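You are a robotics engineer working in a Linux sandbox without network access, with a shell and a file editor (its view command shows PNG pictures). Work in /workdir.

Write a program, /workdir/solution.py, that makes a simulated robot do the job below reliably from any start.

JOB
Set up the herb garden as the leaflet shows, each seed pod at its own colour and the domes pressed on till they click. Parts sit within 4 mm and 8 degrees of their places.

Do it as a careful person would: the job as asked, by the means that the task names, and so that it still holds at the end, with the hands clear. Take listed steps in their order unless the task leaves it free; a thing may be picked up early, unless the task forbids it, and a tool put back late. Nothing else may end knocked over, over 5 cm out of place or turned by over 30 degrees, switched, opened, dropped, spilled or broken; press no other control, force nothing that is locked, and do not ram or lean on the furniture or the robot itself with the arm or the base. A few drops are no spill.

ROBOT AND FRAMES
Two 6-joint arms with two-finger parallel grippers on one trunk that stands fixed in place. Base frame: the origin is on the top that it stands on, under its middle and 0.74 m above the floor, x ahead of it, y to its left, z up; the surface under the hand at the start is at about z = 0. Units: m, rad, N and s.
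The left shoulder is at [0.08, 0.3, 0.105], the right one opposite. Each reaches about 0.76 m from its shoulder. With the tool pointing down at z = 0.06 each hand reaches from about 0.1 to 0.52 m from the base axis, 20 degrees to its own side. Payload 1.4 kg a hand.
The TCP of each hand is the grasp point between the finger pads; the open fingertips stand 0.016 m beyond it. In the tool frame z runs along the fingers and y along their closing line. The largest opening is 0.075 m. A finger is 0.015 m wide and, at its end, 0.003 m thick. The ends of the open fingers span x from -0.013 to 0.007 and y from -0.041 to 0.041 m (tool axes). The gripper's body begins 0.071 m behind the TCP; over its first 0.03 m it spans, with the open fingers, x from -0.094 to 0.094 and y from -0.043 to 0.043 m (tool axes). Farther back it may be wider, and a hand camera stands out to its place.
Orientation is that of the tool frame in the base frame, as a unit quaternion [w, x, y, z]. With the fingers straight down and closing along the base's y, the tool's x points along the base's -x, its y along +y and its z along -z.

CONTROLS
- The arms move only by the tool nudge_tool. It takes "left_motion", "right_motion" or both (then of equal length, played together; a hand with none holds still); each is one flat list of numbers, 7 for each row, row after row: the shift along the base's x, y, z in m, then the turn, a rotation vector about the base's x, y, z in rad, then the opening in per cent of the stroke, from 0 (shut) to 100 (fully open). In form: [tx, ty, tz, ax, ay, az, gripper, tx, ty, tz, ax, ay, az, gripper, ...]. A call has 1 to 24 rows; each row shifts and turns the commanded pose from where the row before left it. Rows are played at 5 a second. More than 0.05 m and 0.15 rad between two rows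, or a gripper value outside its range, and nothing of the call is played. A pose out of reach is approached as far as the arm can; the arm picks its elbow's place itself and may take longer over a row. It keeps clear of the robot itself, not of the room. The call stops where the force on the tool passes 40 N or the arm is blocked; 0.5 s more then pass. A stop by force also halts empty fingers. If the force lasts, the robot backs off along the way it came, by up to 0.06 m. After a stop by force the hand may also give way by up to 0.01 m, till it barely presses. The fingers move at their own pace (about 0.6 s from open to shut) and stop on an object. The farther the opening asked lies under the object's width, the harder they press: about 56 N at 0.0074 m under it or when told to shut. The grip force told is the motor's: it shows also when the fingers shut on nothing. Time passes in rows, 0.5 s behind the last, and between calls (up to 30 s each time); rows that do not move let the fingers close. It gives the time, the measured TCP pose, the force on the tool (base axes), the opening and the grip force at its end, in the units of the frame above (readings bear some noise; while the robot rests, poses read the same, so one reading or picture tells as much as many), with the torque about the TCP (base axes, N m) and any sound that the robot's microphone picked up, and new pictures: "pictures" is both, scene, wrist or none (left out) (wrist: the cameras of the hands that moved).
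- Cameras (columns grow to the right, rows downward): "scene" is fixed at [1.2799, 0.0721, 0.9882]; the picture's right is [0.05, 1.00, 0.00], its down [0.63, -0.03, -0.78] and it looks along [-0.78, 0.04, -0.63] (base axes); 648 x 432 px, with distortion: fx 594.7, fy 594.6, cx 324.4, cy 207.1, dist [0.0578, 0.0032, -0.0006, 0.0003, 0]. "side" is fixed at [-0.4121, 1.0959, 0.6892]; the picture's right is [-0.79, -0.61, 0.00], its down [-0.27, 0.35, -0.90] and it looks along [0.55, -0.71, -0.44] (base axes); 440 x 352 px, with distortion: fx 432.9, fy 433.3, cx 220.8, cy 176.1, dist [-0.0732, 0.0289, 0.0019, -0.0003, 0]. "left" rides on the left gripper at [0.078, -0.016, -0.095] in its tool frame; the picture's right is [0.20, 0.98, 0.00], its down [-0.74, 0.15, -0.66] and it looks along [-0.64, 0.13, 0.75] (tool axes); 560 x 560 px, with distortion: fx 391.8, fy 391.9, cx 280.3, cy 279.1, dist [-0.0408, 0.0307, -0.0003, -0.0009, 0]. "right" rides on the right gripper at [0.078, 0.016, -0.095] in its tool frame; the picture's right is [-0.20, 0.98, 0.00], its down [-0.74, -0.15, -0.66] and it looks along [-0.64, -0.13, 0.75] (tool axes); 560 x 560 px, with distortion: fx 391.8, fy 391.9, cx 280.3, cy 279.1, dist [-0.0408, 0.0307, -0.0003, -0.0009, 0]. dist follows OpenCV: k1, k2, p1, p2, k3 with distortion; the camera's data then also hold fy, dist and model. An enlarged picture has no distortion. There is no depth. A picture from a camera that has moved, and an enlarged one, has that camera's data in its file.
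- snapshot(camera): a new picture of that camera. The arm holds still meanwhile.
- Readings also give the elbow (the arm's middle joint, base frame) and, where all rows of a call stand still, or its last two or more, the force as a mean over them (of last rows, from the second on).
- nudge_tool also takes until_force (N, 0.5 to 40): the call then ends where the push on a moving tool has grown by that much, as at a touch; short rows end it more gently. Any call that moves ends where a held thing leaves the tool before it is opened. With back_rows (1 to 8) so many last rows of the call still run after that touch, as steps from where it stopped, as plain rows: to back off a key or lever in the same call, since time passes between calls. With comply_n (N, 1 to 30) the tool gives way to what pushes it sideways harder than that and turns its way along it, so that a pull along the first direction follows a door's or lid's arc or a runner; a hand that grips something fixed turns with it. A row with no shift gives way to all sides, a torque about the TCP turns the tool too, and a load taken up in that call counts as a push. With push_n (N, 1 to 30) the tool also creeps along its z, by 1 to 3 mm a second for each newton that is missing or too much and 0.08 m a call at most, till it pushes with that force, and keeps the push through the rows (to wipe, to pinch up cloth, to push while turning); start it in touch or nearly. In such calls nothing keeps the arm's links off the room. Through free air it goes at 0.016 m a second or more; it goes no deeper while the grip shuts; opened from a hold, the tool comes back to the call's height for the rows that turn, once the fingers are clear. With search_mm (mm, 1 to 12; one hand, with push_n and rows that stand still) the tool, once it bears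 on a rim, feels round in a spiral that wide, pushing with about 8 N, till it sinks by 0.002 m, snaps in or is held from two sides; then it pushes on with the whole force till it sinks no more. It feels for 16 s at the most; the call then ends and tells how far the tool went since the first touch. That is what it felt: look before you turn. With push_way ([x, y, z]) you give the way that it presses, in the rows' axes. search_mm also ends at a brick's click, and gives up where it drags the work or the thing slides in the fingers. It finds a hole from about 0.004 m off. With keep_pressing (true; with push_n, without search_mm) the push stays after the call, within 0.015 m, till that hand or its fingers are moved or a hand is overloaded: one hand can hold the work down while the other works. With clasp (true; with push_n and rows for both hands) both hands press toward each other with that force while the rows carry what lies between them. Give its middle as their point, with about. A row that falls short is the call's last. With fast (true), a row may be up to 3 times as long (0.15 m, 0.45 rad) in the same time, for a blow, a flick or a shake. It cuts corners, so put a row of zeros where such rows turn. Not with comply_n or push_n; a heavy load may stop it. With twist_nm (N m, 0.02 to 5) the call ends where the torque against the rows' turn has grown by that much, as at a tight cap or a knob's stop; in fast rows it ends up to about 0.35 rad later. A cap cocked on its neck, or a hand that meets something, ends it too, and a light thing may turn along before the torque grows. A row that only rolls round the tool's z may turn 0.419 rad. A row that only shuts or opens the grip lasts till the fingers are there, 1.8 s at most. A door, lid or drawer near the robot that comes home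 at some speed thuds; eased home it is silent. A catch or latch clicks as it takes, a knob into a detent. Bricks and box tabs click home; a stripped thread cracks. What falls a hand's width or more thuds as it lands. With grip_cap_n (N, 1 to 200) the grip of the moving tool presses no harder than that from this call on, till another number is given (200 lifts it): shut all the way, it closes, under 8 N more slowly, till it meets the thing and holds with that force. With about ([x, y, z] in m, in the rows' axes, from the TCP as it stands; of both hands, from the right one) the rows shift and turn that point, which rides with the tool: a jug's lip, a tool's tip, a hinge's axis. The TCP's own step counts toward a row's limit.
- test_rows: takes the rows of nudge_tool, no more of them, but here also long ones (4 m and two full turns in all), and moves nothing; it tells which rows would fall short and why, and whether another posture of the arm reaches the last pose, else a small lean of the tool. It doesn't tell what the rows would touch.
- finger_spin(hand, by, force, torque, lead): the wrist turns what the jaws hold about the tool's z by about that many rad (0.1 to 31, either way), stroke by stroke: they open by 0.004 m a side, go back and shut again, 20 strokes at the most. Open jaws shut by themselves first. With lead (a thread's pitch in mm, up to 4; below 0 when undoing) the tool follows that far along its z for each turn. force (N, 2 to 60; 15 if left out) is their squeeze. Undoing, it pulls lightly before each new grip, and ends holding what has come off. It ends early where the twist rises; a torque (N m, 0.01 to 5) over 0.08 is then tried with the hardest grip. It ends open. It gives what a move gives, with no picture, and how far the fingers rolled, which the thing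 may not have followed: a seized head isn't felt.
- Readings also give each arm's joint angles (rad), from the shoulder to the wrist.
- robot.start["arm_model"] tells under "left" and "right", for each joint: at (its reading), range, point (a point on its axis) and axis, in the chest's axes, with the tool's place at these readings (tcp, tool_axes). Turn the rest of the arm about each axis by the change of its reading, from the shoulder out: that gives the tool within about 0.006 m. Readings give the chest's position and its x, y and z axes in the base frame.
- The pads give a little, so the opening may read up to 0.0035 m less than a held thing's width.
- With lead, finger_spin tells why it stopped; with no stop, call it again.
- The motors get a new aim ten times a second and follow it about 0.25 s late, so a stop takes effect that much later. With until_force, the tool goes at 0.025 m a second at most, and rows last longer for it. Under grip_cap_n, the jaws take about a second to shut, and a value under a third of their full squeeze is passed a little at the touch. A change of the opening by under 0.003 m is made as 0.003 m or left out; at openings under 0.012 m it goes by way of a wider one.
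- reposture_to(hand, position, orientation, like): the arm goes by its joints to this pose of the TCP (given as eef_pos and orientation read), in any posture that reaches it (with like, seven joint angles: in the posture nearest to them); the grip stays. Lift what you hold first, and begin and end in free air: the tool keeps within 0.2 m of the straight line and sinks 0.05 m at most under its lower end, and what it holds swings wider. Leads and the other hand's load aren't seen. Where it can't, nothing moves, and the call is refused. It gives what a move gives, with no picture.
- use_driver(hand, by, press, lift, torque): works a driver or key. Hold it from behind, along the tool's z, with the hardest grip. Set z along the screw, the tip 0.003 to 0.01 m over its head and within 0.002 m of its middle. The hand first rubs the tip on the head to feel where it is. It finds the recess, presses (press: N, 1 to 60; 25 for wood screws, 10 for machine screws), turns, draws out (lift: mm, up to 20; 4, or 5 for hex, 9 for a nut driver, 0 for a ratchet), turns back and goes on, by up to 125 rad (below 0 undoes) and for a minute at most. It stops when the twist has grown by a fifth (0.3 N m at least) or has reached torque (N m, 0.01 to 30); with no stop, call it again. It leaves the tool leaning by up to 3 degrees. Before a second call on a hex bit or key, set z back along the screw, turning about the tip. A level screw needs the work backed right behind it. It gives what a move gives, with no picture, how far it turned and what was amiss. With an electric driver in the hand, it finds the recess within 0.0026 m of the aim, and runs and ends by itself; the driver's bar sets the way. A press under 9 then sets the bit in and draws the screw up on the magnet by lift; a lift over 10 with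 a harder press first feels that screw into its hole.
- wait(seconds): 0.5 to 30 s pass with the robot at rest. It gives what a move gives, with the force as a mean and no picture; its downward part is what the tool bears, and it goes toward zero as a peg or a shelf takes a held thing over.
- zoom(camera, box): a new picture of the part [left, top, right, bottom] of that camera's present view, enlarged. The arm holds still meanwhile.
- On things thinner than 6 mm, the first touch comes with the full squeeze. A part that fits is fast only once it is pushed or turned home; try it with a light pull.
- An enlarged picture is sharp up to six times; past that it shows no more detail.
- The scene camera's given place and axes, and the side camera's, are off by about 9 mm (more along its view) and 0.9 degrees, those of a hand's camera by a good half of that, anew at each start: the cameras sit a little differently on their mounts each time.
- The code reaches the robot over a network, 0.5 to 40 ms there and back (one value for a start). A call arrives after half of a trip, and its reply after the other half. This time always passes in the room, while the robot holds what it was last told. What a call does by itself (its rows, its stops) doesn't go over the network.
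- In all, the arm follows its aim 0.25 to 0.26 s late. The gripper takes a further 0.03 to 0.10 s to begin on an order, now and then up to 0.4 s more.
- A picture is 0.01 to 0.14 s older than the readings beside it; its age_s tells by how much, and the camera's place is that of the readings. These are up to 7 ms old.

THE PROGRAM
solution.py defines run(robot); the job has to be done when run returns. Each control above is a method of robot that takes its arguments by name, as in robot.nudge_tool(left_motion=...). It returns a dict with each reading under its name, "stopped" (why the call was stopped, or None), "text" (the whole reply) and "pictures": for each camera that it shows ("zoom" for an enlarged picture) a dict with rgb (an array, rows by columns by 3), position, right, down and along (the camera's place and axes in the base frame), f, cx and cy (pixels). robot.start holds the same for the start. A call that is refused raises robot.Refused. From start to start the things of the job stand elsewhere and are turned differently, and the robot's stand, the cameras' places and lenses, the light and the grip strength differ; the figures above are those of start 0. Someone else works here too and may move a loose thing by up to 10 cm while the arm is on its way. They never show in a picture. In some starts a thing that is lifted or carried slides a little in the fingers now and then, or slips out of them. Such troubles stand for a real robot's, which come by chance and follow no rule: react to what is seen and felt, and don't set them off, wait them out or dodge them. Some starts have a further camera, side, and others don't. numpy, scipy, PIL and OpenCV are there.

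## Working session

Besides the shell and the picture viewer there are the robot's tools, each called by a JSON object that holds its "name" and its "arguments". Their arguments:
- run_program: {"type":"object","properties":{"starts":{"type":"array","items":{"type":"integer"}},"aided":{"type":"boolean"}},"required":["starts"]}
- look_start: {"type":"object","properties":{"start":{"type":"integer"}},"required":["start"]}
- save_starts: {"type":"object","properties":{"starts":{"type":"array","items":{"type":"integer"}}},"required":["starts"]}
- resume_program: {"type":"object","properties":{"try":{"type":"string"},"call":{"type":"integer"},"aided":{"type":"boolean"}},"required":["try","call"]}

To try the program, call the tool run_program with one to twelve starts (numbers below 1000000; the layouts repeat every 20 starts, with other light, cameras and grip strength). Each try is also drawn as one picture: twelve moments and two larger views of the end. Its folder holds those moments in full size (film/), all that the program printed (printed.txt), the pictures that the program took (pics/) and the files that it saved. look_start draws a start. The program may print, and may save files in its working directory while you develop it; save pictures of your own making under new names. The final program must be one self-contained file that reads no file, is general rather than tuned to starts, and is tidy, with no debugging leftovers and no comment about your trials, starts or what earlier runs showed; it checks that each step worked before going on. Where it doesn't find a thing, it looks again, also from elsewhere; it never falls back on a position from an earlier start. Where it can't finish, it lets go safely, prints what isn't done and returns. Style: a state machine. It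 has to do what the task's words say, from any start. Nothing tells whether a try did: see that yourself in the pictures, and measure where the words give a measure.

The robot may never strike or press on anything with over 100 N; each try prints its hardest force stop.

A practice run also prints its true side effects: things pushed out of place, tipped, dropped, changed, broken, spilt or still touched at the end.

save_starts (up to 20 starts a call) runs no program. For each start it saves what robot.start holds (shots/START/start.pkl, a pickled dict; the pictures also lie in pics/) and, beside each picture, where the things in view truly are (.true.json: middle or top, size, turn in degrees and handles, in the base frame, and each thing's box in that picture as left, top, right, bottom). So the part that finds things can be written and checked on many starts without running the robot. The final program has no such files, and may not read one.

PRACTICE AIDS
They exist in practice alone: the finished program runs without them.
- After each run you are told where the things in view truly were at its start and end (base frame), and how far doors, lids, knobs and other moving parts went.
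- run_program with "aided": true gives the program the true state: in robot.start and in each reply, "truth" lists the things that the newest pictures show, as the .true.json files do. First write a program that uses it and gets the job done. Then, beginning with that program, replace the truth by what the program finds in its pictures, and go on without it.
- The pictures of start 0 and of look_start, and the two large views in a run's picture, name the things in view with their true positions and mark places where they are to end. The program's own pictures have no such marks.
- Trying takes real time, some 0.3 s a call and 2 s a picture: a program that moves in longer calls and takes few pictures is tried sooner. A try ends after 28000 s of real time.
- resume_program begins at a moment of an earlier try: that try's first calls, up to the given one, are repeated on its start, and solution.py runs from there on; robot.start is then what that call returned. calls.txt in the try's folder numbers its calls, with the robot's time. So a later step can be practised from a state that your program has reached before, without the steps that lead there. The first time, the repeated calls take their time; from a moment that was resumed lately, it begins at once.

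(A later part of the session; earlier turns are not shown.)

```bash
cd /workdir; cat src/g_world.py
```

```text
# ----------------------------------------------------------------------------------------------
# Finding the things and keeping them in sight.

SURVEY_FLOOR = 0.16
WORK_AREA = np.array([0.12, -0.42, -2 * MM]), np.array([0.56, 0.7, 20 * MM])
OUTLOOKS = ((0.33, 0.47, 90), (0.36, 0.2, 0), (0.28, 0.11, -90), (0.36, -0.06, -60))    # x, y, roll for the left hand


class World:
    def __init__(self, robot):
        self.belief = Filter()
        self.rig = Rig(robot, self.belief)
        self.everything = [Thing(kind, spec.shape, Frame(self.belief, None, self.belief.add(np.eye(4), np.zeros(6))))
                           for kind, spec in KINDS.items() for _ in range(spec.count)]
        self.tank = next(thing for thing in self.everything if thing.kind == "tank")
        self.label_votes = np.zeros((len(POT_HOLES), len(POD_COLOURS)))

    @property
    def things(self):
        """The things whose places are known."""
        lost = [thing.frame for thing in self.everything if not thing.found]
        return [thing for thing in self.everything if not any(thing.frame.hangs_on(frame) for frame in lost)]

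    def on_tank(self, thing):
        return thing.frame.hangs_on(self.tank.frame)

    def lose(self, thing):
        thing.frame.hang_on(None)
        thing.found = False

    def taken(self):
        return Solids([(thing.frame.pose(), thing.shape) for thing in self.things])

    def room(self, arm, without=None, floor=20 * MM):
        """The room that an arm has while the other one is parked."""
        other = self.rig.other(arm)
        moving = [arm.hand] + ([without.frame] if without else [])
        things = [thing for thing in self.things if not any(thing.frame.hangs_on(frame) for frame in moving)]
        return Room(arm, things, other.placed_shapes(parking(other)), floor)

    def travel(self, arm, goal, **options):
        """Goes along a route; where a leg falls short, it makes up for that before the next one."""
        if margin(goal) < 0:
            raise Blocked
        legs = self.room(arm, **options).route(goal)
        for leg in legs:
            self.rig.sweep(arm, *leg)
            if leg is not legs[-1] and np.linalg.norm((arm.hand.pose() - arm.tool_at(leg[-1]))[:3, 3]) > 8 * MM:
                self.rig.sweep(arm, leg[-1])

    def rise(self, arm, height):
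        self.rig.sweep(arm, *self.room(arm).climb(arm.joints, height))

    def park(self, arm, **options):
        if np.abs(arm.joints - parking(arm)).max() > 5 * DEG:
            self.travel(arm, parking(arm), **options)

    def fit(self, view, things=None):
        things = self.things if things is None else things
        return Fit(self.belief, view, things, [thing for thing in self.things if thing not in things])

    def observe(self, view, *wanted):
        """Fits all things to a view. Wanted ones that fit poorly are also sought somewhat farther off."""
        before = self.belief.state()
        fit = self.fit(view)
        for thing, scale in itertools.product(wanted, (1, 2.2)):
            spec = KINDS[thing.kind]
            if fit.share(thing) and fit.support(thing) < spec.convincing:
                first = self.belief.state()
                self.belief.restore(before)
                self.belief.loosen(thing.frame.link, scale * spec.doubt(thing.frame.parent is not None))
                loosened, second = self.belief.state(), self.fit(view)
                if second.support(thing) > max(fit.support(thing) + 0.08, 0.9 * spec.convincing):
                    fit, before = second, loosened
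                else:
                    self.belief.restore(first)
        for thing, sight in fit.seen.items():
            if thing.kind == "deck":
                self.read_labels(sight)
        return fit

    def read_labels(self, sight):
        layers = DIRECTIONS + np.array([COLOUR_NAMES.index(colour) for colour in POD_COLOURS])
        for spot, pixel in zip(sight.spots_shown, sight.pixels[len(sight.shown):]):
            if sight.thing.shape.colours[spot] == "label":
                hole = np.abs(np.array(POT_HOLES)[:, 1] * MM - sight.thing.shape.spots[spot, 1]).argmin()
                self.label_votes[hole] += sight.view.evidence(layers, pixel, 1.0)

    def label_colours(self):
        """The colours of the deck's labels, hole by hole."""
        votes = self.label_votes / np.maximum(self.label_votes.sum(1, keepdims=True), 1)
        return [POD_COLOURS[k] for k in linear_sum_assignment(-votes)[1]]

    def calibrate(self, arm):
        """Finds how the hand's camera sits, from the fingers in its picture."""
        gripper = Thing("gripper", gripper_shape(arm.width), arm.hand)
        return bool(Fit(self.belief, self.rig.view(arm.name), [gripper]).seen)

    def glance(self, arm, point, distance, roll, floor=SURVEY_FLOOR):
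        """Points the hand's camera at a place and returns a list with the view, if it can get there."""
        q = self.room(arm, floor=floor).lookout(point, distance, roll)
        if q is None:
            return []
        self.park(self.rig.other(arm), floor=floor)
        self.travel(arm, q, floor=floor)
        return [self.rig.view(arm.name, keep=True)]

    def outlooks(self):
        return [(arm, np.array([x, y * arm.side, 0.03]), 0.36, roll * arm.side * DEG)
                for arm in self.rig.arms for x, y, roll in OUTLOOKS]

    def survey(self):
        """Looks the table over from above with both hands and finds what things these views show."""
        for arm in self.rig.arms:
            self.rise(arm, 0.22)
            self.rig.sweep(arm, parking(arm))
            self.calibrate(arm)
        views = [view for outlook in self.outlooks() for view in self.glance(*outlook)]
        for kind in KINDS:
            self.discover(kind, views, views)
        for view in views:
            self.rig.forget(view)

    def search(self, enough, near, hints):
        """Looks for the missing things, first around a place and then everywhere, until enough are found.

        hints are rows of a thing, a frame and a pose in it where that thing may well be."""
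        tops = [thing.points()[:, 2].max() for thing in self.everything if self.on_tank(thing) and not self.tank.found]
        floor = max([SURVEY_FLOOR] + tops)
        arms = sorted(self.rig.arms, key=lambda arm: np.linalg.norm(arm.foot.pose()[:3, 3] - near) + 0.2 * bool(arm.held))
        outlooks = [(arm, near, 0.3, RANDOM.choice((-60, 0, 60)) * DEG) for arm in (arms[0], *arms)]
        outlooks += sorted(self.outlooks(), key=lambda outlook: np.linalg.norm(outlook[1] - near))
        views = []
        try:
            for count, outlook in enumerate(outlooks):
                new = self.glance(*outlook, floor)
                views += new
                for view in new:
                    self.review(view)
                for thing, parent, local in hints:
                    middle = apply((parent.pose() if parent else np.eye(4)) @ local, thing.shape.extent()[0])
                    if new and not thing.found and self.free_for(thing, middle):
                        self.adopt(thing, parent, local, new[0], views)
                for kind in KINDS:
                    self.discover(kind, new, views)
                    if count and not enough():
                        self.discover(kind, new, views, fallen=True)
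                if views and enough():
                    break
        finally:
            for view in views:
                self.rig.forget(view)

    def free_for(self, thing, middle):
        """Whether no other thing of its kind is known to be at this place."""
        return all(np.linalg.norm(other.middle() - middle) > 20 * MM for other in self.things if other.kind == thing.kind)

    def review(self, view):
        """Gives up the loose things that a view should show plainly and does not."""
        fit = self.observe(view)
        for thing in fit.missed:
            if thing.frame.parent is None and fit.share(thing) > 0.5:
                self.lose(thing)

    def discover(self, kind, scanned, views, fallen=False):
        """Scans some views for the missing things of a kind, and takes up those that all views bear out."""
        spec, taken = KINDS[kind], self.taken()
        missing = [thing for thing in self.everything if thing.kind == kind and not thing.found]
        if not missing:
            return
        found = []
        for view, (rest, low, high) in itertools.product(scanned, self.haunts(kind, fallen)):
            scan = Scan(spec.shape, view, rest, spec.headings if abs(rest[2, 2]) > 0.99 else 2 * np.pi)
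            found += [(score, inverse(view.camera.pose()) @ place, view, rest, (low[2] + high[2]) / 2)
                      for score, place in scan.best(low, high, taken, 2 + len(missing))]
        for _, seen, view, *resting in sorted(found, key=lambda item: -item[0])[:6 + 3 * len(missing)]:
            middle = apply(view.camera.pose() @ seen, spec.shape.extent()[0])
            if missing and self.taken().distance(middle[None])[0] > 4 * MM and self.adopt(missing[0], view.camera, seen, view, views, resting):
                missing.pop(0)

    def haunts(self, kind, fallen):
        """Rows of an attitude in which a kind of thing may rest and two corners of where it may do so."""
        spec, (low, high) = KINDS[kind], np.array(WORK_AREA)
        if spec.large:
            low[2] = high[2] = 0 if kind == "tank" else 12 * MM
        if not fallen:
            return [(np.eye(4), low, high)]
        rows = [(rest, low, high) for rest in spec.rests()]
        for deck in self.things:
            if deck.kind == "deck" and self.on_tank(deck) and not spec.large:
                corners = deck.points().min(0), deck.points().max(0)
                corners[0][2], corners[1][2] = deck.frame.pose()[2, 3] + np.array([2, 12]) * MM
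                rows += [(rest, *corners) for rest in (np.eye(4), *spec.rests())]
        return rows

    def adopt(self, thing, parent, local, first, views, resting=None):
        """Takes a thing up at a pose in some frame, if a first view and then the others bear that out.

        resting is its attitude and the height of what it rests on."""
        belief, spec, frame, before = self.belief, KINDS[thing.kind], thing.frame, self.belief.state()
        frame.put(parent, local, spread(7 if resting else 3, (3, 3, 4 if spec.headings else 0.1)))
        frame.hang_on(None)
        if resting:
            rest, height = resting
            place = frame.pose() @ inverse(rest)
            level = pose((*place[:2, 3], height), rot(Z, heading(place))) @ rest
            tilt = 0.4 if rest[2, 2] > 0.99 else 3
            frame.pin(None, level, spread((99, 99, 0.5 if thing is self.tank else 7), (tilt, tilt, 99)), rest)
        thing.found, evidence = True, []
        for view in sorted(views, key=lambda view: view is not first):
            fit = self.fit(view, [thing])
            if view is first and fit.support(thing) < spec.convincing:
                break
            evidence.append(fit.share(thing) * np.array([1, fit.support(thing), fit.tint(thing)]))
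        share, support, tint = sum(evidence, np.zeros(3))
        thing.found = share > 0.35 and support > 0.7 * spec.convincing * share and tint > 0.2 * share
        if not thing.found:
            belief.restore(before)
        return thing.found
```

```bash
cd /workdir; cat src/h_job.py
```

```text
# ----------------------------------------------------------------------------------------------
# The job.

MOST_SETBACKS = 10
SEATED = 3 * MM            # the height over its seat up to which a part needs no push
NEARLY_SEATED = 4.5 * MM
CLICK_FORCES = (10, 16, 21, 26)


class State(Enum):
    SURVEY = auto()     # find the things
    CHOOSE = auto()     # take the leaflet's next step and plan it
    FIND = auto()       # look for what is missing
    REACH = auto()      # bring the fingers round the part
    GRASP = auto()      # shut them and lift
    CARRY = auto()      # take the part over its seat
    ALIGN = auto()      # line it up
    INSERT = auto()     # lower it home
    RELEASE = auto()    # let go and back off
    CHECK = auto()      # see whether it sits
    PRESS = auto()      # push it home from above
    RECOVER = auto()    # get clear after a trouble
    FINISH = auto()     # clear the hands and tell what is not done
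    DONE = auto()


@dataclass(eq=False)
class Step:
    """One part of the leaflet: it goes to a seat on the part of an earlier step."""
    kind: str
    base: "Step" = None
    seat: tuple = (0, 0, 0)
    label: int = None         # a pod goes by the colour of this label
    part: Thing = None        # once it sits
    clicked: bool = False
    setbacks: int = 0

    def local(self):
        return pose(np.array(self.seat) * MM)

    def place(self):
        return self.base.part.frame.pose() @ self.local()

    def misfit(self, part):
        """How far a part lies to the side of the seat, how far above it, and how far it is turned."""
        spec, offset = KINDS[self.kind], inverse(self.place()) @ part.frame.pose()
        turn = abs(heading(offset)) if spec.headings else 0.0
        turn = min(turn, np.pi - turn) if spec.reversible else turn
        return np.linalg.norm(apply(offset, spec.depth * MM * Z)[:2]), offset[2, 3], max(lean(offset), turn)

    def entered_by(self, part):
        """Whether a part is so placed that a push from above may take it home."""
        spec, (aside, height, turn) = KINDS[self.kind], self.misfit(part)
        return aside < 5 * MM and turn < (15 if spec.clicks else 7) * DEG and -5 * MM < height < (spec.depth + 2) * MM


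def leaflet():
    tank = Step("tank")
    deck = Step("deck", tank, (0, 0, 66))
    pots = [Step("pot", deck, (*hole, -36.3)) for hole in POT_HOLES]
    post = Step("post", tank, (*SOCKET, 60))
    return [tank, Step("pump", tank, (*CRADLE, 7)), deck, Step("gauge", deck, (*GAUGE_HOLE, -44.2)), *pots,
            *(Step("pod", pot, (0, 0, 4), label) for label, pot in enumerate(pots)),
            *(Step("dome", pot, (0, 0, 46.3)) for pot in pots), post, Step("lamp", post, (0, 0, 130))]


def shows_grille(sight, side):
    """Whether a long face of the pump shows the bars of its grille."""
    across = np.linspace(-13, 13, 53)
    points = np.array([[(15 * side, y, z) for y in across] for z in (10, 14, 18)]) * MM
    light = cv2.remap(sight.view.tones[..., 0], sight.pixels_of(points).astype(np.float32), None, cv2.INTER_LINEAR).mean(0)
    return abs((light - light.mean()) @ np.exp(2j * np.pi * across / 4.1)) / len(across) > 0.015


class Job:
    def __init__(self, robot):
        self.world = World(robot)
        self.rig, self.belief = self.world.rig, self.world.belief
        self.steps = leaflet()
        self.step, self.arm = self.steps[0], self.rig.arms[0]
        self.part = self.plan = self.trouble = None
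        self.origin = None              # where the part last rested on the table
        self.base = self.goal = None    # it is on its way to this pose on this thing, or on the table
        self.pushes = 0
        self.spots = []                 # flat places where a part may be set down

    def run(self):
        state = State.SURVEY
        while state is not State.DONE:
            state = self.advance(state)

    def advance(self, state):
        clicks = self.rig.clicks
        try:
            following = getattr(self, state.name.lower())()
        except Trouble as trouble:
            self.trouble = trouble
            self.step.setbacks += 1
            following = State.RECOVER if self.step.setbacks < MOST_SETBACKS + 4 else State.FINISH
        self.step.clicked |= self.rig.clicks > clicks and state in (State.INSERT, State.PRESS)
        return following

    # What the states share.

    @property
    def spec(self):
        return KINDS[self.step.kind]

    def loose_parts(self):
        used = [step.part for step in self.steps]
        return [thing for thing in self.world.things if thing.kind == self.step.kind and thing not in used]

    def all_at_hand(self):
        return self.world.tank.found and bool(self.loose_parts())

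    def target(self):
        return self.base.frame.pose() @ self.goal if self.base else self.goal

    def grasping(self, distance):
        """The tool's pose at a distance behind its grip on the part."""
        return backed(self.part.frame.pose() @ self.plan.tool, distance)

    def seating(self, height):
        """The tool's pose with the held part at a height over its goal."""
        return raised(self.target(), height) @ inverse(self.part.frame.link.value)

    def height(self):
        return self.step.misfit(self.part)[1]

    def unsettle(self, thing, shift_mm, turn_deg):
        """Allows for a thing having been pushed a little."""
        spin = turn_deg if KINDS[thing.kind].headings else 0
        self.belief.loosen(thing.frame.link, spread(shift_mm, (turn_deg, turn_deg, spin)))

    def look(self, may_be_hidden=False):
        """Takes a picture, which has to show the part and, near its seat, what it is to sit on."""
        world, part = self.world, self.part
        near = self.base and np.linalg.norm((self.target() - part.frame.pose())[:2, 3]) < 40 * MM
        fit = world.observe(self.rig.view(self.arm.name), part, *([world.tank, self.base] if near else []))
        if near and not any(world.on_tank(thing) for thing in fit.seen if thing is not part):
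            raise Unseen(world.tank)
        if near and fit.lacks(self.base):
            raise Unseen(self.base)
        if fit.lacks(part) or not (may_be_hidden or part in fit.seen):
            raise Unseen(part)
        return fit

    def servo(self, goal, onward, point, tolerance):
        """Corrects and looks until a point of the tool is in line with its goal. Returns by how much it is still off."""
        for count in itertools.count():
            tool, hand = goal(), self.arm.hand.pose()
            miss = apply(hand, point) - apply(tool, point)
            aside, askew = np.linalg.norm(np.cross(miss, onward)), np.linalg.norm(rotvec((inverse(tool) @ hand)[:3, :3]))
            if count == 3 or (aside < tolerance * (1 + count / 4) and abs(miss @ onward) < 3 * MM and askew < 1.2 * DEG):
                return aside
            self.rig.settle(self.arm, tool, onward, point, 0.7 * tolerance)
            self.look(may_be_hidden=True)

    def put_back(self):
        self.base, self.goal = None, self.origin
        return State.CARRY

    def let_go(self):
        arm, part = self.arm, self.part
        arm.held = None
        part.frame.hang_on(self.base and self.base.frame)
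        self.unsettle(part, 1, 1.5)
        self.rig.open_to(arm, self.plan.grip.width * MM + PLAY)
        self.rig.withdraw(arm, backed(arm.hand.pose(), STANDOFF))

    # The states.

    def survey(self):
        self.world.survey()
        self.spots = [thing.frame.pose()[:3, 3] for thing in self.world.things if thing.kind == "dome"]
        return State.CHOOSE

    def choose(self):
        for step in self.steps:
            if step.part and not step.part.found:
                step.part = None
        step = next((step for step in self.steps if step.part is None), None)
        if step is None or step.setbacks >= MOST_SETBACKS:
            return State.FINISH
        if step is not self.step:
            self.step, self.part, self.origin = step, None, None
        if step.label is not None:
            step.kind = self.world.label_colours()[step.label] + " pod"
        if not self.all_at_hand():
            return State.FIND
        if step.base is None:
            step.part = self.world.tank
            return State.CHOOSE
        parts = sorted(self.loose_parts(), key=lambda thing: np.linalg.norm((thing.frame.pose() - step.place())[:3, 3]))
        if parts[0].frame.parent is None and step.entered_by(parts[0]):
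            self.part, self.base, self.goal = parts[0], step.base.part, step.local()
            self.part.frame.hang_on(self.base.frame)
            return State.CHECK
        for self.base, self.part in itertools.product((step.base.part, None), parts):
            self.plan = self.plan_move()
            if self.plan:
                self.arm, self.pushes = self.plan.arm, 0
                self.goal = inverse(self.base.frame.pose()) @ self.plan.goal if self.base else self.plan.goal
                return State.REACH
        step.setbacks += 3
        return State.FIND

    def plan_move(self):
        """Plans the part's way to its seat or, with no base, to where it can be taken anew."""
        spec, start, place = self.spec, self.part.frame.pose(), self.step.place()
        rooms = [self.world.room(arm, self.part, self.part.points()[:, 2].min()) for arm in self.rig.arms]
        if self.base:
            return plan_transfer(rooms, spec, start, place, spec.hover * MM, whim=float(self.step.setbacks > 1))
        here = np.r_[apply(start, np.array(spec.grips[0].point) * MM)[:2], rooms[0].floor]
        return plan_staging(rooms, spec, start, place, [here] if spec.flat or lean(start) > 45 * DEG else self.spots)

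    def find(self):
        lost = self.part if self.world.tank.found else self.world.tank
        near = lost.middle() if lost and lost.middle()[0] > WORK_AREA[0][0] else np.mean(WORK_AREA, 0)
        hints = [(thing, None, thing.frame.pose()) for thing in self.world.everything]
        if self.step.base and self.world.tank.found:
            hints += [(thing, self.step.base.part.frame, self.step.local())
                      for thing in self.world.everything if thing.kind == self.step.kind]
        self.world.search(self.all_at_hand, near * [1, 1, 0.5], hints)
        if not self.all_at_hand():
            self.step.setbacks += 3
        if self.arm.held:
            return State.CARRY if self.world.tank.found else self.put_back()
        return State.CHOOSE

    def reach(self):
        arm, part, planned = self.arm, self.part, self.part.frame.pose()
        self.world.park(self.rig.other(arm))
        arm.opening = self.plan.grip.width * MM + PLAY
        self.world.travel(arm, arm.joints_for(self.grasping(STANDOFF)))
        sight = self.look().seen[part]
        facing = unit(inverse(sight.relative())[:3, 3])[0]
        if part.kind == "pump" and abs(facing) > 0.3 and shows_grille(sight, np.sign(facing)) != (facing < 0):
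            part.frame.link.value = part.frame.link.value @ pose(rotation=rot(Z, np.pi))
        moved = log(inverse(planned) @ part.frame.pose())
        if np.linalg.norm(moved[:3]) > 20 * MM or np.linalg.norm(moved[3:]) > 12 * DEG:
            self.step.setbacks += 1
            return State.CHOOSE
        onward = self.grasping(0)[:3, 2]
        self.servo(lambda: self.grasping(STANDOFF), onward, PAD, 3 * MM)
        self.rig.glide(arm, self.grasping(0))
        self.look()
        if self.servo(lambda: self.grasping(0), onward, PAD, 2 * MM) > 4.5 * MM:
            raise Blocked
        return State.GRASP

    def grasp(self):
        arm, part, width = self.arm, self.part, self.plan.grip.width * MM
        if self.origin is None or not self.world.on_tank(part):
            self.origin = part.frame.pose()
        part.frame.hang_on(arm.hand)
        self.rig.open_to(arm, 0, self.spec.squeeze)
        self.unsettle(part, 1.5, 1.5)
        self.look(may_be_hidden=True)
        pads = apply(inverse(self.grasping(0)) @ arm.hand.pose(), PAD) - PAD
        if not width - 4.5 * MM < arm.width < width + 1.5 * MM or np.linalg.norm(pads) > 6.5 * MM:
            raise Blocked
        arm.held, arm.least_width = part, min(0.6 * arm.width, arm.width - 3 * MM)
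        self.step.clicked = False
        self.rig.withdraw(arm, raised(arm.hand.pose(), LIFT))
        self.unsettle(part, 0.7, 1.5)
        self.look(may_be_hidden=True)
        return State.CARRY

    def carry(self):
        arm, goal = self.arm, self.goal
        for turn in filter(self.spec.turnable, np.array([0, 15, -15, 30, -30, 60, -60, 180, 0]) * DEG):
            self.goal = goal @ pose(rotation=rot(Z, turn))
            reachable = min(margin(arm.joints_for(self.seating(height))) for height in (0, self.plan.hover)) > 0.02
            if reachable:
                break
        if self.base and (not reachable or self.step.setbacks >= MOST_SETBACKS):
            return self.put_back()
        self.world.park(self.rig.other(arm))
        self.world.travel(arm, arm.joints_for(self.seating(self.plan.hover)))
        self.unsettle(self.part, 0.5, 1)
        return State.ALIGN

    def align(self):
        in_hole = self.base or (not self.spec.flat and self.goal[2, 3] < 10 * MM)
        entry = (self.spec.depth + 5) * MM if in_hole else 6 * MM
        self.look()
        self.servo(lambda: self.seating(max(self.plan.hover, entry)), -Z, self.part.frame.link.value[:3, 3], 2.5 * MM)
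        self.rig.glide(self.arm, self.seating(entry))
        self.unsettle(self.part, 0.3, 0.3)
        self.look(may_be_hidden=True)
        self.servo(lambda: self.seating(entry), -Z, self.part.frame.link.value[:3, 3], 0.9 * MM)
        return State.INSERT

    def insert(self):
        arm, spec = self.arm, self.spec
        self.rig.glide(arm, self.seating(2 * MM), step=4 * MM, until_force=12)
        self.rig.press(arm, spec.push)
        if not self.base or self.sunk() < NEARLY_SEATED:
            return State.RELEASE
        self.rig.press(arm, spec.push + 3, 1, search_mm=4)
        if self.sunk() < NEARLY_SEATED or (self.step.setbacks and self.step.entered_by(self.part)):
            return State.RELEASE
        self.step.setbacks += 1
        self.rig.ease(arm)
        self.rig.withdraw(arm, raised(arm.hand.pose(), (spec.depth + 10) * MM - self.height()))
        self.unsettle(self.part, 1, 1.5)
        return State.CARRY

    def sunk(self):
        """How high the held part still is after a push, which may have slid the fingers along it."""
        part = self.part
        self.unsettle(part, (0.7, 0.7, 2), 1)
        if self.height() < 0:
            part.frame.link.value = part.frame.link.value @ pose(-self.height() * Z)
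        if not KINDS[self.base.kind].large:
            self.unsettle(self.base, (1, 1, 0), 0.5)
        self.look(may_be_hidden=True)
        return self.height()

    def release(self):
        self.rig.ease(self.arm)
        self.let_go()
        return State.CHECK

    def check(self):
        step, part = self.step, self.part
        seen = part in self.look(may_be_hidden=True).seen
        if not self.base:
            return State.CHOOSE
        if not seen or not step.entered_by(part) or (self.height() > SEATED and not self.spec.clicks):
            self.unsettle(part, 1.5, 2)
            for view in self.world.glance(self.arm, part.middle(), 0.2, RANDOM.choice((-60, 60)) * DEG, 0.1):
                seen |= part in self.world.observe(view, part).seen
                self.rig.forget(view)
        if not seen:
            raise Unseen(part)
        low = self.height() < (NEARLY_SEATED if self.pushes else SEATED)
        if step.entered_by(part) and (step.clicked or (low and (self.pushes > 2 or not self.spec.clicks))):
            step.part = part
            seated = step.local() @ pose(rotation=rot(Z, heading(part.frame.link.value)))
            part.frame.pin(self.base.frame, seated, spread((2, 2, 1), (2, 2, 99)))
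            return State.CHOOSE
        if step.entered_by(part) and self.pushes < 3:
            return State.PRESS
        step.setbacks += 1
        return State.CHOOSE

    def press(self):
        part, clicks = self.part, self.rig.clicks
        top = np.array(self.spec.top) * MM
        self.pushes += 1
        arm, rotation = plan_press([self.world.room(arm) for arm in self.rig.arms], apply(part.frame.pose(), top))
        self.arm = arm

        def over(height):
            return pose(apply(part.frame.pose(), top) + height * Z, rotation) @ pose(-FINGERTIP)

        self.world.park(self.rig.other(arm))
        self.world.travel(arm, arm.joints_for(over(25 * MM)))
        self.rig.open_to(arm, 0, 10)
        self.look()
        self.servo(lambda: over(10 * MM), -Z, FINGERTIP, 1.5 * MM)
        self.rig.glide(arm, over(2 * MM), until_force=12)
        for force in CLICK_FORCES if self.spec.clicks else (self.spec.push + 4 * self.pushes,):
            self.rig.press(arm, force)
            if self.rig.clicks > clicks or np.linalg.norm((over(0) - arm.hand.pose())[:2, 3]) > 6 * MM:
                break
        self.rig.ease(arm)
        self.rig.withdraw(arm, raised(arm.hand.pose(), 25 * MM))
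        self.unsettle(part, (1, 1, 3), 3)
        return State.CHECK

    def recover(self):
        arm, part, trouble = self.arm, self.part, self.trouble
        unseen = trouble.args[0] if isinstance(trouble, Unseen) else None
        if isinstance(trouble, Slipped):
            arm.held = None
            self.world.lose(part)
        self.rig.ease(arm)
        if arm.held and unseen is part and not self.base:
            self.rig.glide(arm, self.seating(0), until_force=12)
            return State.RELEASE
        if part and part.frame.parent is arm.hand and not arm.held:
            self.base = None
            self.let_go()
        elif arm.opening and not arm.held:
            self.rig.withdraw(arm, backed(arm.hand.pose(), STANDOFF / 2))
        self.world.rise(arm, max(arm.hand.pose()[2, 3] + 40 * MM, 0.2))
        if unseen and unseen is not arm.held:
            self.world.lose(unseen)
        if arm.held and unseen and unseen is not self.world.tank:
            return self.put_back()
        return State.FIND

    def finish(self):
        with contextlib.suppress(Trouble):
            if self.arm.held:
                self.base = None
                self.rig.glide(self.arm, raised(self.arm.hand.pose(), -self.part.points()[:, 2].min()), until_force=12)
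                self.rig.press(self.arm, 4)
                self.rig.ease(self.arm)
                self.let_go()
        for arm in self.rig.arms:
            with contextlib.suppress(Trouble):
                self.world.park(arm)
        left = [step.kind for step in self.steps if step.part is None]
        print("Not done: " + ", ".join(left) if left else "The herb garden is set up.")
        return State.DONE


def run(robot):
    Job(robot).run()
```

```bash
cd /workdir; cat dev/hook.py dev/log.py dev/x3.py dev/lib.py dev/t.py dev/cover.py dev/show.py dev/sub.py
```

```text
# ===== development hooks =====
import pickle, sys, types, time, os
np.set_printoptions(precision=1, suppress=True, linewidth=190)
U6 = np.array([1e3] * 3 + [57.3] * 3)
_m = sys.modules['sol'] = types.ModuleType('sol')
for _k, _v in list(globals().items()):
    if isinstance(_v, type) and _v.__module__ == Rig.__module__ and _k != 'Rig':
        setattr(_m, _k, _v); _v.__module__ = 'sol'
_m.Rig = Rig; Rig.__module__ = 'sol'
View.__getstate__ = lambda s: {**s.__dict__, 'maps': {}, 'tones': None, 'covered': None, 'rgb': s.rgb if s.camera else s.rgb.shape}
def _setstate(s, d):
    s.__dict__.update(d); s.rgb = np.zeros(s.rgb, np.uint8) if isinstance(s.rgb, tuple) else s.rgb; View.__init__(s, dict(rgb=s.rgb, f=s.focal[0], fy=s.focal[1], cx=s.centre[0], cy=s.centre[1], dist=s.distortion), s.camera, s.robot_solids)
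View.__setstate__ = _setstate
Rig.__getstate__ = lambda s: {**s.__dict__, 'robot': None, 'reply': {k: v for k, v in s.reply.items() if k != 'pictures'}}
class Spy:
    def __init__(s, robot, n=0): s.r, s.n, s.start, s.Refused = robot, n, robot.start, robot.Refused
    def __getattr__(s, name):
        def call(**kw):
            r = getattr(s.r, name)(**kw); s.n += 1
            if name not in ('snapshot', 'zoom'):
                extra = [l for l in r['text'].split('\n') if not l.startswith(('left_', 'right_', 'time', 'chest')) and 'joints allow' not in l]
                if extra or r['stopped']: print('   !!', s.n, r['stopped'], extra, {k: v for k, v in r.items() if not k.startswith(('left_', 'right_', 'time', 'chest', 'text', 'pictures', 'stopped', 'truth')) and 'joints allow' not in k})
            return r
        return call
# ===== logging wrapper =====
import json
_cfg = CFG
def _hm(T): return np.r_[T[:3, 3] * 1e3, rotvec(T[:3, :3]) / DEG]
def _rep(fit, wanted=()):
    return ' '.join(f"{'' if g is fit.seen else '!'}{t.kind.split()[0]}:{s.support()[0]*100:.0f}/{s.share*10:.0f}{'' if s.support()[1] > .3 else 'c%.0f' % (s.support()[1]*100)}" for g in (fit.seen, fit.missed) for t, s in g.items() if t in wanted or not wanted)
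def _draw(fit):
    im = fit.view.rgb.copy()
    for group, c in ((fit.seen, (0, 255, 0)), (fit.missed, (255, 0, 0))):
        for s in group.values():
            for u, n in zip(s.pixels, s.normals):
                t = n[::-1] * [1, -1] * 1.2; cv2.line(im, tuple(((u - t) * 16).round().astype(int)), tuple(((u + t) * 16).round().astype(int)), c, 1, cv2.LINE_AA, 4)
    return im[::-1, ::-1] if im.shape[0] == im.shape[1] else im
_out = open('log.txt', 'w', buffering=1)
_print = print
def P(*a): _print(' '.join(' '.join(map(str, a)).split()), file=_out)
def print(*a, **k): P(*a); _print(*a, **k)
class Spy2(Spy):
    def __getattr__(s, name):
        def call(**kw):
            try: r = getattr(s.r, name)(**kw)
            except s.Refused as e: P('REFUSED', name, e); raise
            s.n += 1
            if r.get('truth'): s.__dict__['truth'] = r['truth']
            extra = [l for l in r['text'].split('\n') if l and not l.startswith(('left_', 'right_', 'time', 'chest')) and 'joints allow' not in l and 'stops so far' not in l]
            if name not in ('snapshot', 'zoom'):
                opts = {k: v for k, v in kw.items() if not k.endswith('motion')}
                a = 'left' if 'left_motion' in kw else 'right'
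                if extra or r['stopped'] or opts: P('#%d' % s.n, ' '.join(f'{k[:6]}={v}' for k, v in opts.items() if k != 'push_way'), ('!! ' if extra else '') + ' '.join(extra)[:160], 'F', np.array(r[a + '_wrist_force']).round().astype(int), 'w %.1f g %.0f' % (r[a + '_width'] * 1e3, r[a + '_grip_force']), 'z %.1f' % (r[a + '_eef_pos'][2] * 1e3))
            elif r.get('heard'): P('#%d' % s.n, '!! heard', r['heard'])
            return r
        return call
_observe = World.observe
def _obs(self, view, *wanted):
    fit = _observe(self, view, *wanted); j = _job[0]; n = self.rig.robot.n; msg = ''
    try:
        if j.part and j.part in self.things and j.plan and j.step and j.step.base and wanted:
            hand = inverse(j.arm.hand.pose()) @ j.part.frame.pose() @ j.plan.tool
            seat = inverse(j.target()) @ j.part.frame.pose()
            msg = 'hand ' + str(_hm(hand)) + (' seat ' + str(_hm(seat)) if np.hypot(*seat[:2, 3]) < .03 else '')
    except Exception as e: msg = repr(e)
    P('@%d' % n, _rep(fit, wanted), msg)
    if _cfg.get('draw'): cv2.imwrite(f'o{n:04d}.jpg', _draw(fit)[:, :, ::-1], [cv2.IMWRITE_JPEG_QUALITY, 85])
    return fit
World.observe = _obs
_adopt = World.adopt
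def _ad(self, thing, parent, local, first, views, resting=None):
    r = _adopt(self, thing, parent, local, first, views, resting)
    if r and _job[0].steps[0].part:
        P('adopt', thing.kind, 'scan' if resting else 'hint', _hm(thing.frame.pose()).round())
        if _cfg.get('draw'):
            st = self.belief.state(); cv2.imwrite(f'a{self.rig.robot.n:04d}_{thing.kind[:4]}.jpg', _draw(self.fit(first, [thing]))[:, :, ::-1]); self.belief.restore(st)
    return r
World.adopt = _ad
_settle = Rig.settle
def _set(self, arm, tool, onward, point, tolerance):
    F = Rig.follow; ms = []
    def f(s, *a, **k):
        r = F(s, *a, **k); ms.append(np.linalg.norm(np.cross(apply(arm.hand.pose(), point) - apply(tool, point), onward)) * 1e3); return r
    Rig.follow = f
    try: _settle(self, arm, tool, onward, point, tolerance)
    finally: Rig.follow = F; P('settle', np.array(ms))
Rig.settle = _set
_send = Rig.send; _mot = open('mot.txt', 'w', buffering=1)
def _sd(self, arm, commands, **o):
    q0, c0 = arm.joints, arm.command
    try: return _send(self, arm, commands, **o)
    finally: _print(json.dumps(dict(n=self.robot.n, arm=arm.name, by=' '.join(sys._getframe(k).f_code.co_name for k in (3, 4)), o=list(o), q0=q0.round(5).tolist(), c0=c0.round(5).tolist(), c=np.round(commands, 5).tolist(), q=arm.joints.round(5).tolist(), way=arm.way.tolist(), F=arm.force.tolist(), held=arm.held and arm.held.kind, stop=bool(self.reply['stopped']))), file=_mot)
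Rig.send = _sd
_job = [None]
def run(robot):
    if _cfg.get('load'):
        job, state, n = pickle.load(open(_cfg['load'], 'rb')); job.rig.robot = Spy2(robot, n); state = State[state]
        for a, b in zip(job.steps, leaflet()): a.seat = b.seat
        for t in job.world.everything: t.shape = KINDS[t.kind].shape
        for a in job.rig.arms: q = a.joints; a.read(robot.start); a.command = a.command + a.joints - q
    else:
        job, state = Job(Spy2(robot)), State.SURVEY
    if _cfg.get('only'): job.steps = [s for s in job.steps if s.kind in _cfg['only']]
    _job[0] = job; t0 = time.time()
    if 'extra' in globals() and extra(job): return
    while state is not State.DONE:
        n = job.rig.robot.n
        P(f"{state.name} n={n} t={job.rig.reply['time']:.0f} {job.step.kind if state is not State.CHOOSE else ''}", f'!! {type(job.trouble).__name__} {[a.kind for a in job.trouble.args if isinstance(a, Thing)]}' if state is State.RECOVER else '')
        if state.name in _cfg.get('save', ('CHOOSE',)):
            tr, job.trouble = job.trouble, job.trouble and type(job.trouble)(*job.trouble.args)
            pickle.dump((job, state.name, n), open(f'j{n:04d}_{state.name}.pkl', 'wb'))
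        if _cfg.get('stop') and state is State.CHOOSE and sum(s.part is not None for s in job.steps) >= _cfg['stop']: state = State.FINISH
        if _cfg.get('limit') and job.step.setbacks >= _cfg['limit'] and not job.arm.held: state = State.FINISH
        before = state; state = job.advance(state)
        if before is State.SURVEY: P(' | '.join(f"{t.kind} {np.r_[t.frame.pose()[:3, 3] * 1e3, heading(t.frame.pose()) / DEG].round().astype(int)}" for t in job.world.things))
        if state is State.REACH:
            a, b = job.part.frame.pose() @ job.plan.tool, job.plan.goal @ job.plan.tool
            P(f"plan {job.arm.name} {'' if job.base else 'STAGE'} cost {job.plan.cost:.1f} tilt {np.arccos(-a[2,2])/DEG:.0f} az {np.arctan2(-a[1,0],-a[0,0])/DEG:.0f}>{np.arctan2(-b[1,0],-b[0,0])/DEG:.0f} {job.plan.grip.point} from {(job.part.frame.pose()[:3,3]*1e3).round()}")
    P('labels', job.world.label_votes.round().astype(int).tolist())
    P('real', round(time.time() - t0))

def extra(job):
    rig, w = job.rig, job.world
    arm = rig.arms[0]
    w.rise(arm, 0.2)
    def pos(r): return np.array(r['left_eef_pos']) * 1e3
    for k, (x, y) in enumerate([(0.38, 0.0), (0.33, 0.2)]):
      top = pose((x, y, 0.19), pointing(-0.5, 0.45))
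      for mode, d in (('close', 'z'), ('cap', 'z'), ('open', 'z'), ('grip', 'up'), ('grip', 'y'), ('nolead', 'z'), ('nolead', 'up'), ('nolead', 'y'), ('nolead', 'z')):
        arm.opening = 0.056
        rig.sweep(arm, arm.joints_for(raised(top, 0.02 if d != 'up' else -0.04)))
        rig.sweep(arm, arm.joints_for(raised(top, 0 if d != 'up' else -0.03)))
        goal = {'z': backed(top, -0.04), 'up': top, 'y': pose((0, 0.03, 0)) @ top}[d]
        rig.glide(arm, goal)
        p = pos(rig.reply); out = ['lead', (arm.tool_at(arm.command) - arm.hand.pose())[:3, 3] * 1e3, 'moves']
        if mode == 'nolead':
            rig.send(arm, [arm.joints]); out.append(pos(rig.reply) - p); p = pos(rig.reply)
        for j in range(2):
            if mode == 'close': rig.open_to(arm, (0.03, 0.056)[j])
            elif mode == 'open': rig.open_to(arm, (0.07, 0.056)[j])
            elif mode == 'cap': rig.open_to(arm, 0.056, 7)
            else: rig.open_to(arm, (0.03, 0.056)[j], 7)
            out.append(pos(rig.reply) - p); p = pos(rig.reply)
        print(mode, d, *out)
    return True
import sys,glob,pickle,json,time
sys.path.insert(0,'/workdir/dev')
from sheet import sheet
for _f in sorted(glob.glob('/workdir/src/*.py')): exec(compile(open(_f).read(),_f,'exec'))
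exec(open('/workdir/dev/hook.py').read())
def drawfit(fit,scale=1,flip=None):
    im=cv2.resize(fit.view.rgb,None,fx=scale,fy=scale,interpolation=cv2.INTER_CUBIC)
    for group,c in((fit.seen,(0,255,0)),(fit.missed,(255,0,0))):
        for s in group.values():
            for u,n in zip((s.pixels+.5)*scale-.5,s.normals):
                t=n[::-1]*[1,-1]*1.5; cv2.line(im,tuple(((u-t)*16).round().astype(int)),tuple(((u+t)*16).round().astype(int)),c,1,cv2.LINE_AA,4)
    return im[::-1,::-1] if (im.shape[0]==im.shape[1] if flip is None else flip) else im
def report(fit):
    return ' '.join(f"{'' if g is fit.seen else '!'}{t.kind.split()[0]}:{s.support()[0]:.2f}/{s.support()[1]:.1f}/{s.share:.1f}" for g in(fit.seen,fit.missed) for t,s in g.items())
def xyzh(T): return np.r_[T[:3,3]*1e3,heading(T)/DEG].round().astype(int)
class Fake:
    def __init__(s,start): s.start=pickle.load(open(f'/workdir/shots/{start}/start.pkl','rb'))
exec(open('/workdir/dev/lib.py').read())
import fit0
P=lambda *a: pose(np.array(a)*MM)
def built(st,upto):
    job=Job(Fake(st)); w=job.world; cols=iter(['purple','pink','green','yellow'])
    for a in w.rig.arms: a.chain.joints=parking(a)
    for n,T in fit0.world(st):
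        if n=='tray': continue
        if n=='pod': n=next(cols)+' pod'
        t=next(t for t in w.everything if t.kind==n and not t.found); t.found=True; t.frame.link.value=T
    for s in job.steps:
        job.step=s
        if s.label is not None: s.kind=POD_COLOURS[s.label]+' pod'
        if s.kind==upto: return job
        p=job.loose_parts()[0]; s.part=p
        if s.kind=='dome': job.spots.append(p.frame.pose()[:3,3])
        if s.base: p.frame.put(s.base.part.frame,s.local(),np.zeros(6))
def show(job):
    a,b=job.part.frame.pose()@job.plan.tool,job.plan.goal@job.plan.tool
    return f"{job.arm.name[0]}{'' if job.base else ' STAGE'} c{job.plan.cost:.1f} t{np.arccos(-a[2,2])/DEG:.0f} az {np.arctan2(-a[1,0],-a[0,0])/DEG:.0f}>{np.arctan2(-b[1,0],-b[0,0])/DEG:.0f} h{job.plan.grip.point[2]}"
if __name__=='__main__':
  for st in range(20):
    out=[]
    for k in ('post','lamp'):
        job=built(st,k); t0=time.time(); r=job.choose(); out.append(show(job) if r is State.REACH else 'NONE')
        if r is State.REACH and not job.base:
            job.part.frame.link.value=job.goal; job.choose(); out.append('then '+show(job))
        out.append('%.0fs |'%(time.time()-t0))
    print(st,xyzh(job.world.tank.frame.pose()),*out)
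exec(open('/workdir/dev/lib.py').read())
OUTLOOKS=eval(sys.argv[1]) if len(sys.argv)>1 else OUTLOOKS
job=Job(Fake(0)); w=job.world
xs=np.arange(.14,.56,.03); ys=np.arange(.66,-.40,-.03)
G=np.array([(x,y,.035) for x in xs[::-1] for y in ys]); cnt=np.zeros(len(G),int)
for a in w.rig.arms: a.chain.joints=parking(a)
for arm,pt,d,roll in w.outlooks():
    q=w.room(arm,floor=SURVEY_FLOOR).lookout(pt,d,roll)
    if q is None: print('none',arm.name,pt); continue
    arm.chain.joints=q
    sol=Solids([p for e in w.rig.arms for p in e.placed_shapes(e.joints,e is not arm)])
    v=View(job.rig.robot.start['pictures'][arm.name],arm.camera,sol)
    ok=np.ones(len(G),bool)
    for dx in np.array([(1,0,0),(-1,0,0),(0,1,0),(0,-1,0)])*.02:
        s=apply(inverse(arm.camera.pose()),G+dx); ok&=(s[:,2]>.05)&v.shows(v.project(s))&(np.linalg.norm(s,axis=1)<.55)
    cnt+=ok; print(arm.name,pt[:2]*100,round(roll/DEG),'cam',(arm.camera.pose()[:3,3]*100).round(),'q',(q/DEG).round(),ok.sum()); arm.chain.joints=parking(arm)
print('    ',''.join('%-8d'%round(y*100) for y in ys[::4]))
for x,r in zip(xs[::-1],cnt.reshape(len(xs),-1)): print('%.2f'%x,' '.join(str(c) if c else '.' for c in r))
import sys,cv2,glob
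sys.path.insert(0,'/workdir/dev')
from sheet import sheet
run=sys.argv[1]; ims=[]
for n in sys.argv[2].split(','):
    im=cv2.imread(f'/workdir/runs/{run}/o{int(n):04d}.jpg')[:,:,::-1].copy(); cv2.putText(im,n,(5,20),0,.6,(255,255,0),2); ims.append(im)
sheet(ims,int(sys.argv[3]) if len(sys.argv)>3 else 3,scale=float(sys.argv[4]) if len(sys.argv)>4 else 1)
def sub(f,a,b,n=1):
    f=f if '/' in f else next(p for p in __import__('glob').glob('/workdir/src/*.py') if p.split('/')[-1].startswith(f))
    s=open(f).read(); assert s.count(a)>=1,(f,a); assert n==0 or s.count(a)==1,('many',f,a); open(f,'w').write(s.replace(a,b))
def between(f,a,b,new):
    f=f if '/' in f else next(p for p in __import__('glob').glob('/workdir/src/*.py') if p.split('/')[-1].startswith(f))
    s=open(f).read(); i=s.index(a); j=s.index(b,i+1) if b else len(s); open(f,'w').write(s[:i]+new+s[j:])
```

View /workdir/start0/pics/000_scene.png

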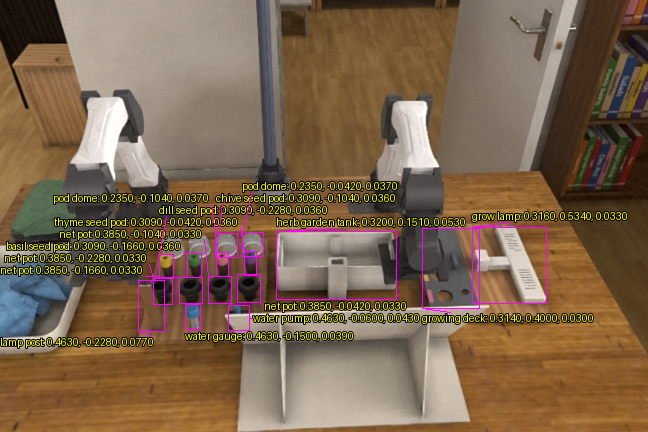

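```bash
cd /workdir; ls runs runs/021* | head -80; nproc; free -g
```

```text
runs:
002_start13
003_start11
004_start11
005_start11
006_start1
006_start6
007_start2
007_start5
008_start5
009_start10
009_start4
010_start24
010_start30
010_start37
011_start1
012_start1
013_start1
014_start1
015_start1
016_start1
017_start1
018_start3
019_start3
020_start25
020_start46
021_start12
021_start14
021_start25
021_start46
021_start7
021_start8
022_start14
023_start14

runs/021_start12:
a0508_pot.jpg
a0515_tank.jpg
a0532_dome.jpg
a0549_pot.jpg
a0556_tank.jpg
a0589_pot.jpg
a0601_pot.jpg
a0617_pot.jpg
a0629_pot.jpg
calls.txt
film
film.png
j0033_CHOOSE.pkl
j0063_INSERT.pkl
j0071_CHOOSE.pkl
j0094_INSERT.pkl
j0101_CHOOSE.pkl
j0128_INSERT.pkl
j0135_CHOOSE.pkl
j0162_INSERT.pkl
j0169_CHOOSE.pkl
j0195_CHOOSE.pkl
j0220_INSERT.pkl
j0227_CHOOSE.pkl
j0246_INSERT.pkl
j0256_CHOOSE.pkl
j0279_INSERT.pkl
j0286_CHOOSE.pkl
j0306_INSERT.pkl
j0313_CHOOSE.pkl
j0333_INSERT.pkl
j0340_CHOOSE.pkl
j0370_INSERT.pkl
j0377_CHOOSE.pkl
j0403_INSERT.pkl
j0410_CHOOSE.pkl
j0426_INSERT.pkl
j0442_INSERT.pkl
j0466_CHOOSE.pkl
j0485_INSERT.pkl
j0499_CHOOSE.pkl
j0508_CHOOSE.pkl
j0515_CHOOSE.pkl
j0549_CHOOSE.pkl
2
               total        used        free      shared  buff/cache   available
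Mem:               3           0           3           0           0           3
Swap:              0           0           0
```

```bash
cd /workdir; python dev/cover.py "((0.33,0.47,90),(0.36,0.2,0),(0.28,0.11,-90),(0.36,-0.06,-60))"; python dev/cover.py "((0.33,0.5,60),(0.36,0.3,0),(0.28,0.11,-90),(0.38,0.0,-30),(0.24,-0.17,-30))"
```

```text
left [33. 47.] 90 cam [19. 52. 30.] q [-31. -13.  98.  79.  90. -88.] 100
left [36. 20.] 0 cam [18. 24. 27.] q [ 20. -10.  96.  80.  91.   2.] 108
left [28. 11.] -90 cam [17.  6. 31.] q [ 39. -15.  99.  81.  90.  88.] 96
left [36. -6.] -60 cam [14. -1. 31.] q [54.  4. 78. 74. 91. 63.] 129
right [ 33. -47.] -90 cam [ 19. -52.  30.] q [-31. -13.  98.  79.  90. -88.] 35
right [ 36. -20.] 0 cam [ 18. -24.  27.] q [ 20. -10.  96.  80.  91.   2.] 104
right [ 28. -11.] 90 cam [17. -6. 31.] q [ 39. -15.  99.  81.  90.  88.] 95
right [36.  6.] 60 cam [14.  1. 31.] q [54.  4. 78. 74. 91. 63.] 128
     66      54      42      30      18      6       -6      -18     -30     
0.56 . . 1 1 1 1 . 1 1 1 . 1 . . 1 1 1 1 1 4 4 2 2 2 4 4 2 1 1 1 1 . . 1 . 1
0.53 . . 1 1 1 1 . . 1 1 2 1 1 . 2 2 1 1 2 4 3 2 2 2 3 4 2 1 1 2 2 . 1 1 2 1
0.50 . . 1 1 1 1 . . 1 2 2 1 1 1 2 2 1 1 2 4 3 3 2 3 3 4 2 1 1 2 2 1 1 1 2 2
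0.47 . . 1 1 1 1 1 . 1 2 2 3 2 1 3 2 2 1 2 3 4 3 4 3 4 3 2 1 2 2 3 1 2 3 2 2
0.44 . 1 1 1 1 1 1 1 1 2 2 3 3 3 3 3 2 2 2 2 3 4 6 4 3 2 2 2 2 3 3 3 3 3 2 2
0.41 . 1 1 1 1 1 1 1 1 2 2 3 3 4 4 4 3 2 1 1 2 6 6 6 2 1 1 2 3 4 4 4 3 3 2 2
0.38 . . 1 1 1 1 1 1 1 1 2 2 4 4 3 4 4 4 2 2 3 4 6 4 3 2 2 4 4 4 3 4 4 2 2 1
0.35 . . . 1 1 1 1 1 1 1 2 2 2 2 3 3 4 4 4 4 4 4 6 4 4 4 4 4 4 3 3 2 2 2 2 1
0.32 . . . . 1 1 1 1 1 1 . 2 2 2 2 2 3 4 4 4 4 4 2 4 4 4 4 4 3 2 2 2 2 1 . 1
0.29 . . . . . 1 1 1 1 . . . . 1 2 2 2 2 4 4 4 3 2 3 4 4 4 2 2 2 2 1 . . . .
0.26 . . . . . 1 1 1 1 . . . . . . 1 1 1 1 2 3 2 2 2 3 2 1 1 1 1 . . . . . .
0.23 . . . . . . 1 1 1 1 1 1 1 . . . 1 1 1 1 2 1 2 1 2 1 1 1 1 . . . 1 1 1 1
0.20 . . . . . . . 1 1 1 . . . . . 1 1 1 1 1 . . . . . 1 1 1 1 1 . . . . . 1
0.17 . . . . . . . . . . . 1 1 1 1 1 1 1 1 1 . . . . . 1 1 1 1 1 1 1 1 1 . .
0.14 . . . . . . . . . . . . . . . 1 1 1 1 . . . . . . . 1 1 1 1 . . . . . .
left [33. 50.] 60 cam [ 9. 45. 29.] q [-39. -28. 104.  79.  89. -62.] 112
left [36. 30.] 0 cam [18. 28. 27.] q [  2. -14.  98.  80.  91.   2.] 110
left [28. 11.] -90 cam [17.  6. 31.] q [ 39. -15.  99.  81.  90.  88.] 96
left [38.  0.] -30 cam [16.  8. 31.] q [47.  5. 73. 82. 91. 33.] 131
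left [ 24. -17.] -30 cam [14.  6. 29.] q [62. 12. 69. 77. 79.  5.] 113
right [ 33. -50.] -60 cam [  9. -45.  29.] q [-39. -28. 104.  79.  89. -62.] 24
right [ 36. -30.] 0 cam [ 18. -28.  27.] q [  2. -14.  98.  80.  91.   2.] 78
right [ 28. -11.] 90 cam [17. -6. 31.] q [ 39. -15.  99.  81.  90.  88.] 95
right [38. -0.] 30 cam [16. -8. 31.] q [47.  5. 73. 82. 91. 33.] 131
right [24. 17.] 30 cam [14. -6. 29.] q [62. 12. 69. 77. 79.  5.] 114
     66      54      42      30      18      6       -6      -18     -30     
0.56 . . . . . . . . 1 1 1 1 1 2 2 1 . 1 2 3 4 2 2 2 4 3 2 1 . 1 2 2 1 1 1 1
0.53 . . 1 2 1 1 1 1 1 2 2 2 1 2 2 1 . 1 2 4 3 2 2 2 3 4 2 1 . 1 2 2 1 2 2 2
0.50 1 2 2 2 2 1 1 1 1 2 2 1 1 1 2 2 1 1 2 4 3 3 2 3 3 4 2 1 1 2 2 1 1 1 2 2
0.47 1 1 2 2 2 2 1 1 1 2 2 1 1 1 3 2 2 2 2 4 3 3 4 3 3 4 2 2 2 2 3 1 1 1 2 2
0.44 1 1 1 2 2 2 2 1 1 2 1 1 2 4 2 3 2 3 3 4 4 3 4 3 4 4 3 3 2 3 2 4 2 1 1 2
0.41 1 1 1 1 2 2 2 2 1 2 1 1 2 4 4 3 4 3 4 3 4 4 4 4 4 3 4 3 4 3 4 4 2 1 1 2
0.38 1 1 1 1 1 2 2 2 2 1 1 2 3 3 4 4 4 5 3 4 4 4 4 4 4 4 3 4 4 4 4 3 3 2 1 1
0.35 1 1 1 1 1 1 2 2 2 1 2 2 4 4 4 4 5 5 4 4 4 4 4 4 4 4 4 5 5 4 4 4 4 2 2 1
0.32 1 1 1 1 1 1 1 2 2 1 3 4 4 3 3 4 4 5 4 4 4 4 2 4 4 4 4 5 4 4 3 3 4 3 3 1
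0.29 1 1 1 1 1 1 1 2 2 2 3 3 3 2 2 2 2 4 4 4 4 4 4 4 4 4 4 4 2 2 2 2 3 3 3 2
0.26 . . 1 1 1 1 1 1 2 2 2 2 1 1 1 2 2 2 2 2 2 1 2 1 2 2 2 2 2 2 1 1 1 2 2 1
0.23 . . . . . . 1 1 1 1 1 . 1 1 1 1 2 2 2 2 2 1 . 1 2 2 2 2 2 1 1 1 1 . 1 1
0.20 . . . . . . . . . 1 . . 1 1 1 2 2 2 2 2 . . . . . 2 2 2 2 2 1 1 1 . . 1
0.17 . . . . . . . . . 1 1 2 2 2 2 2 2 2 2 1 . . . . . 1 2 2 2 2 2 2 2 2 1 1
0.14 . . . . . . . . . . . . . 1 1 2 2 2 1 . . . . . . . 1 2 2 2 1 1 . . . .
```

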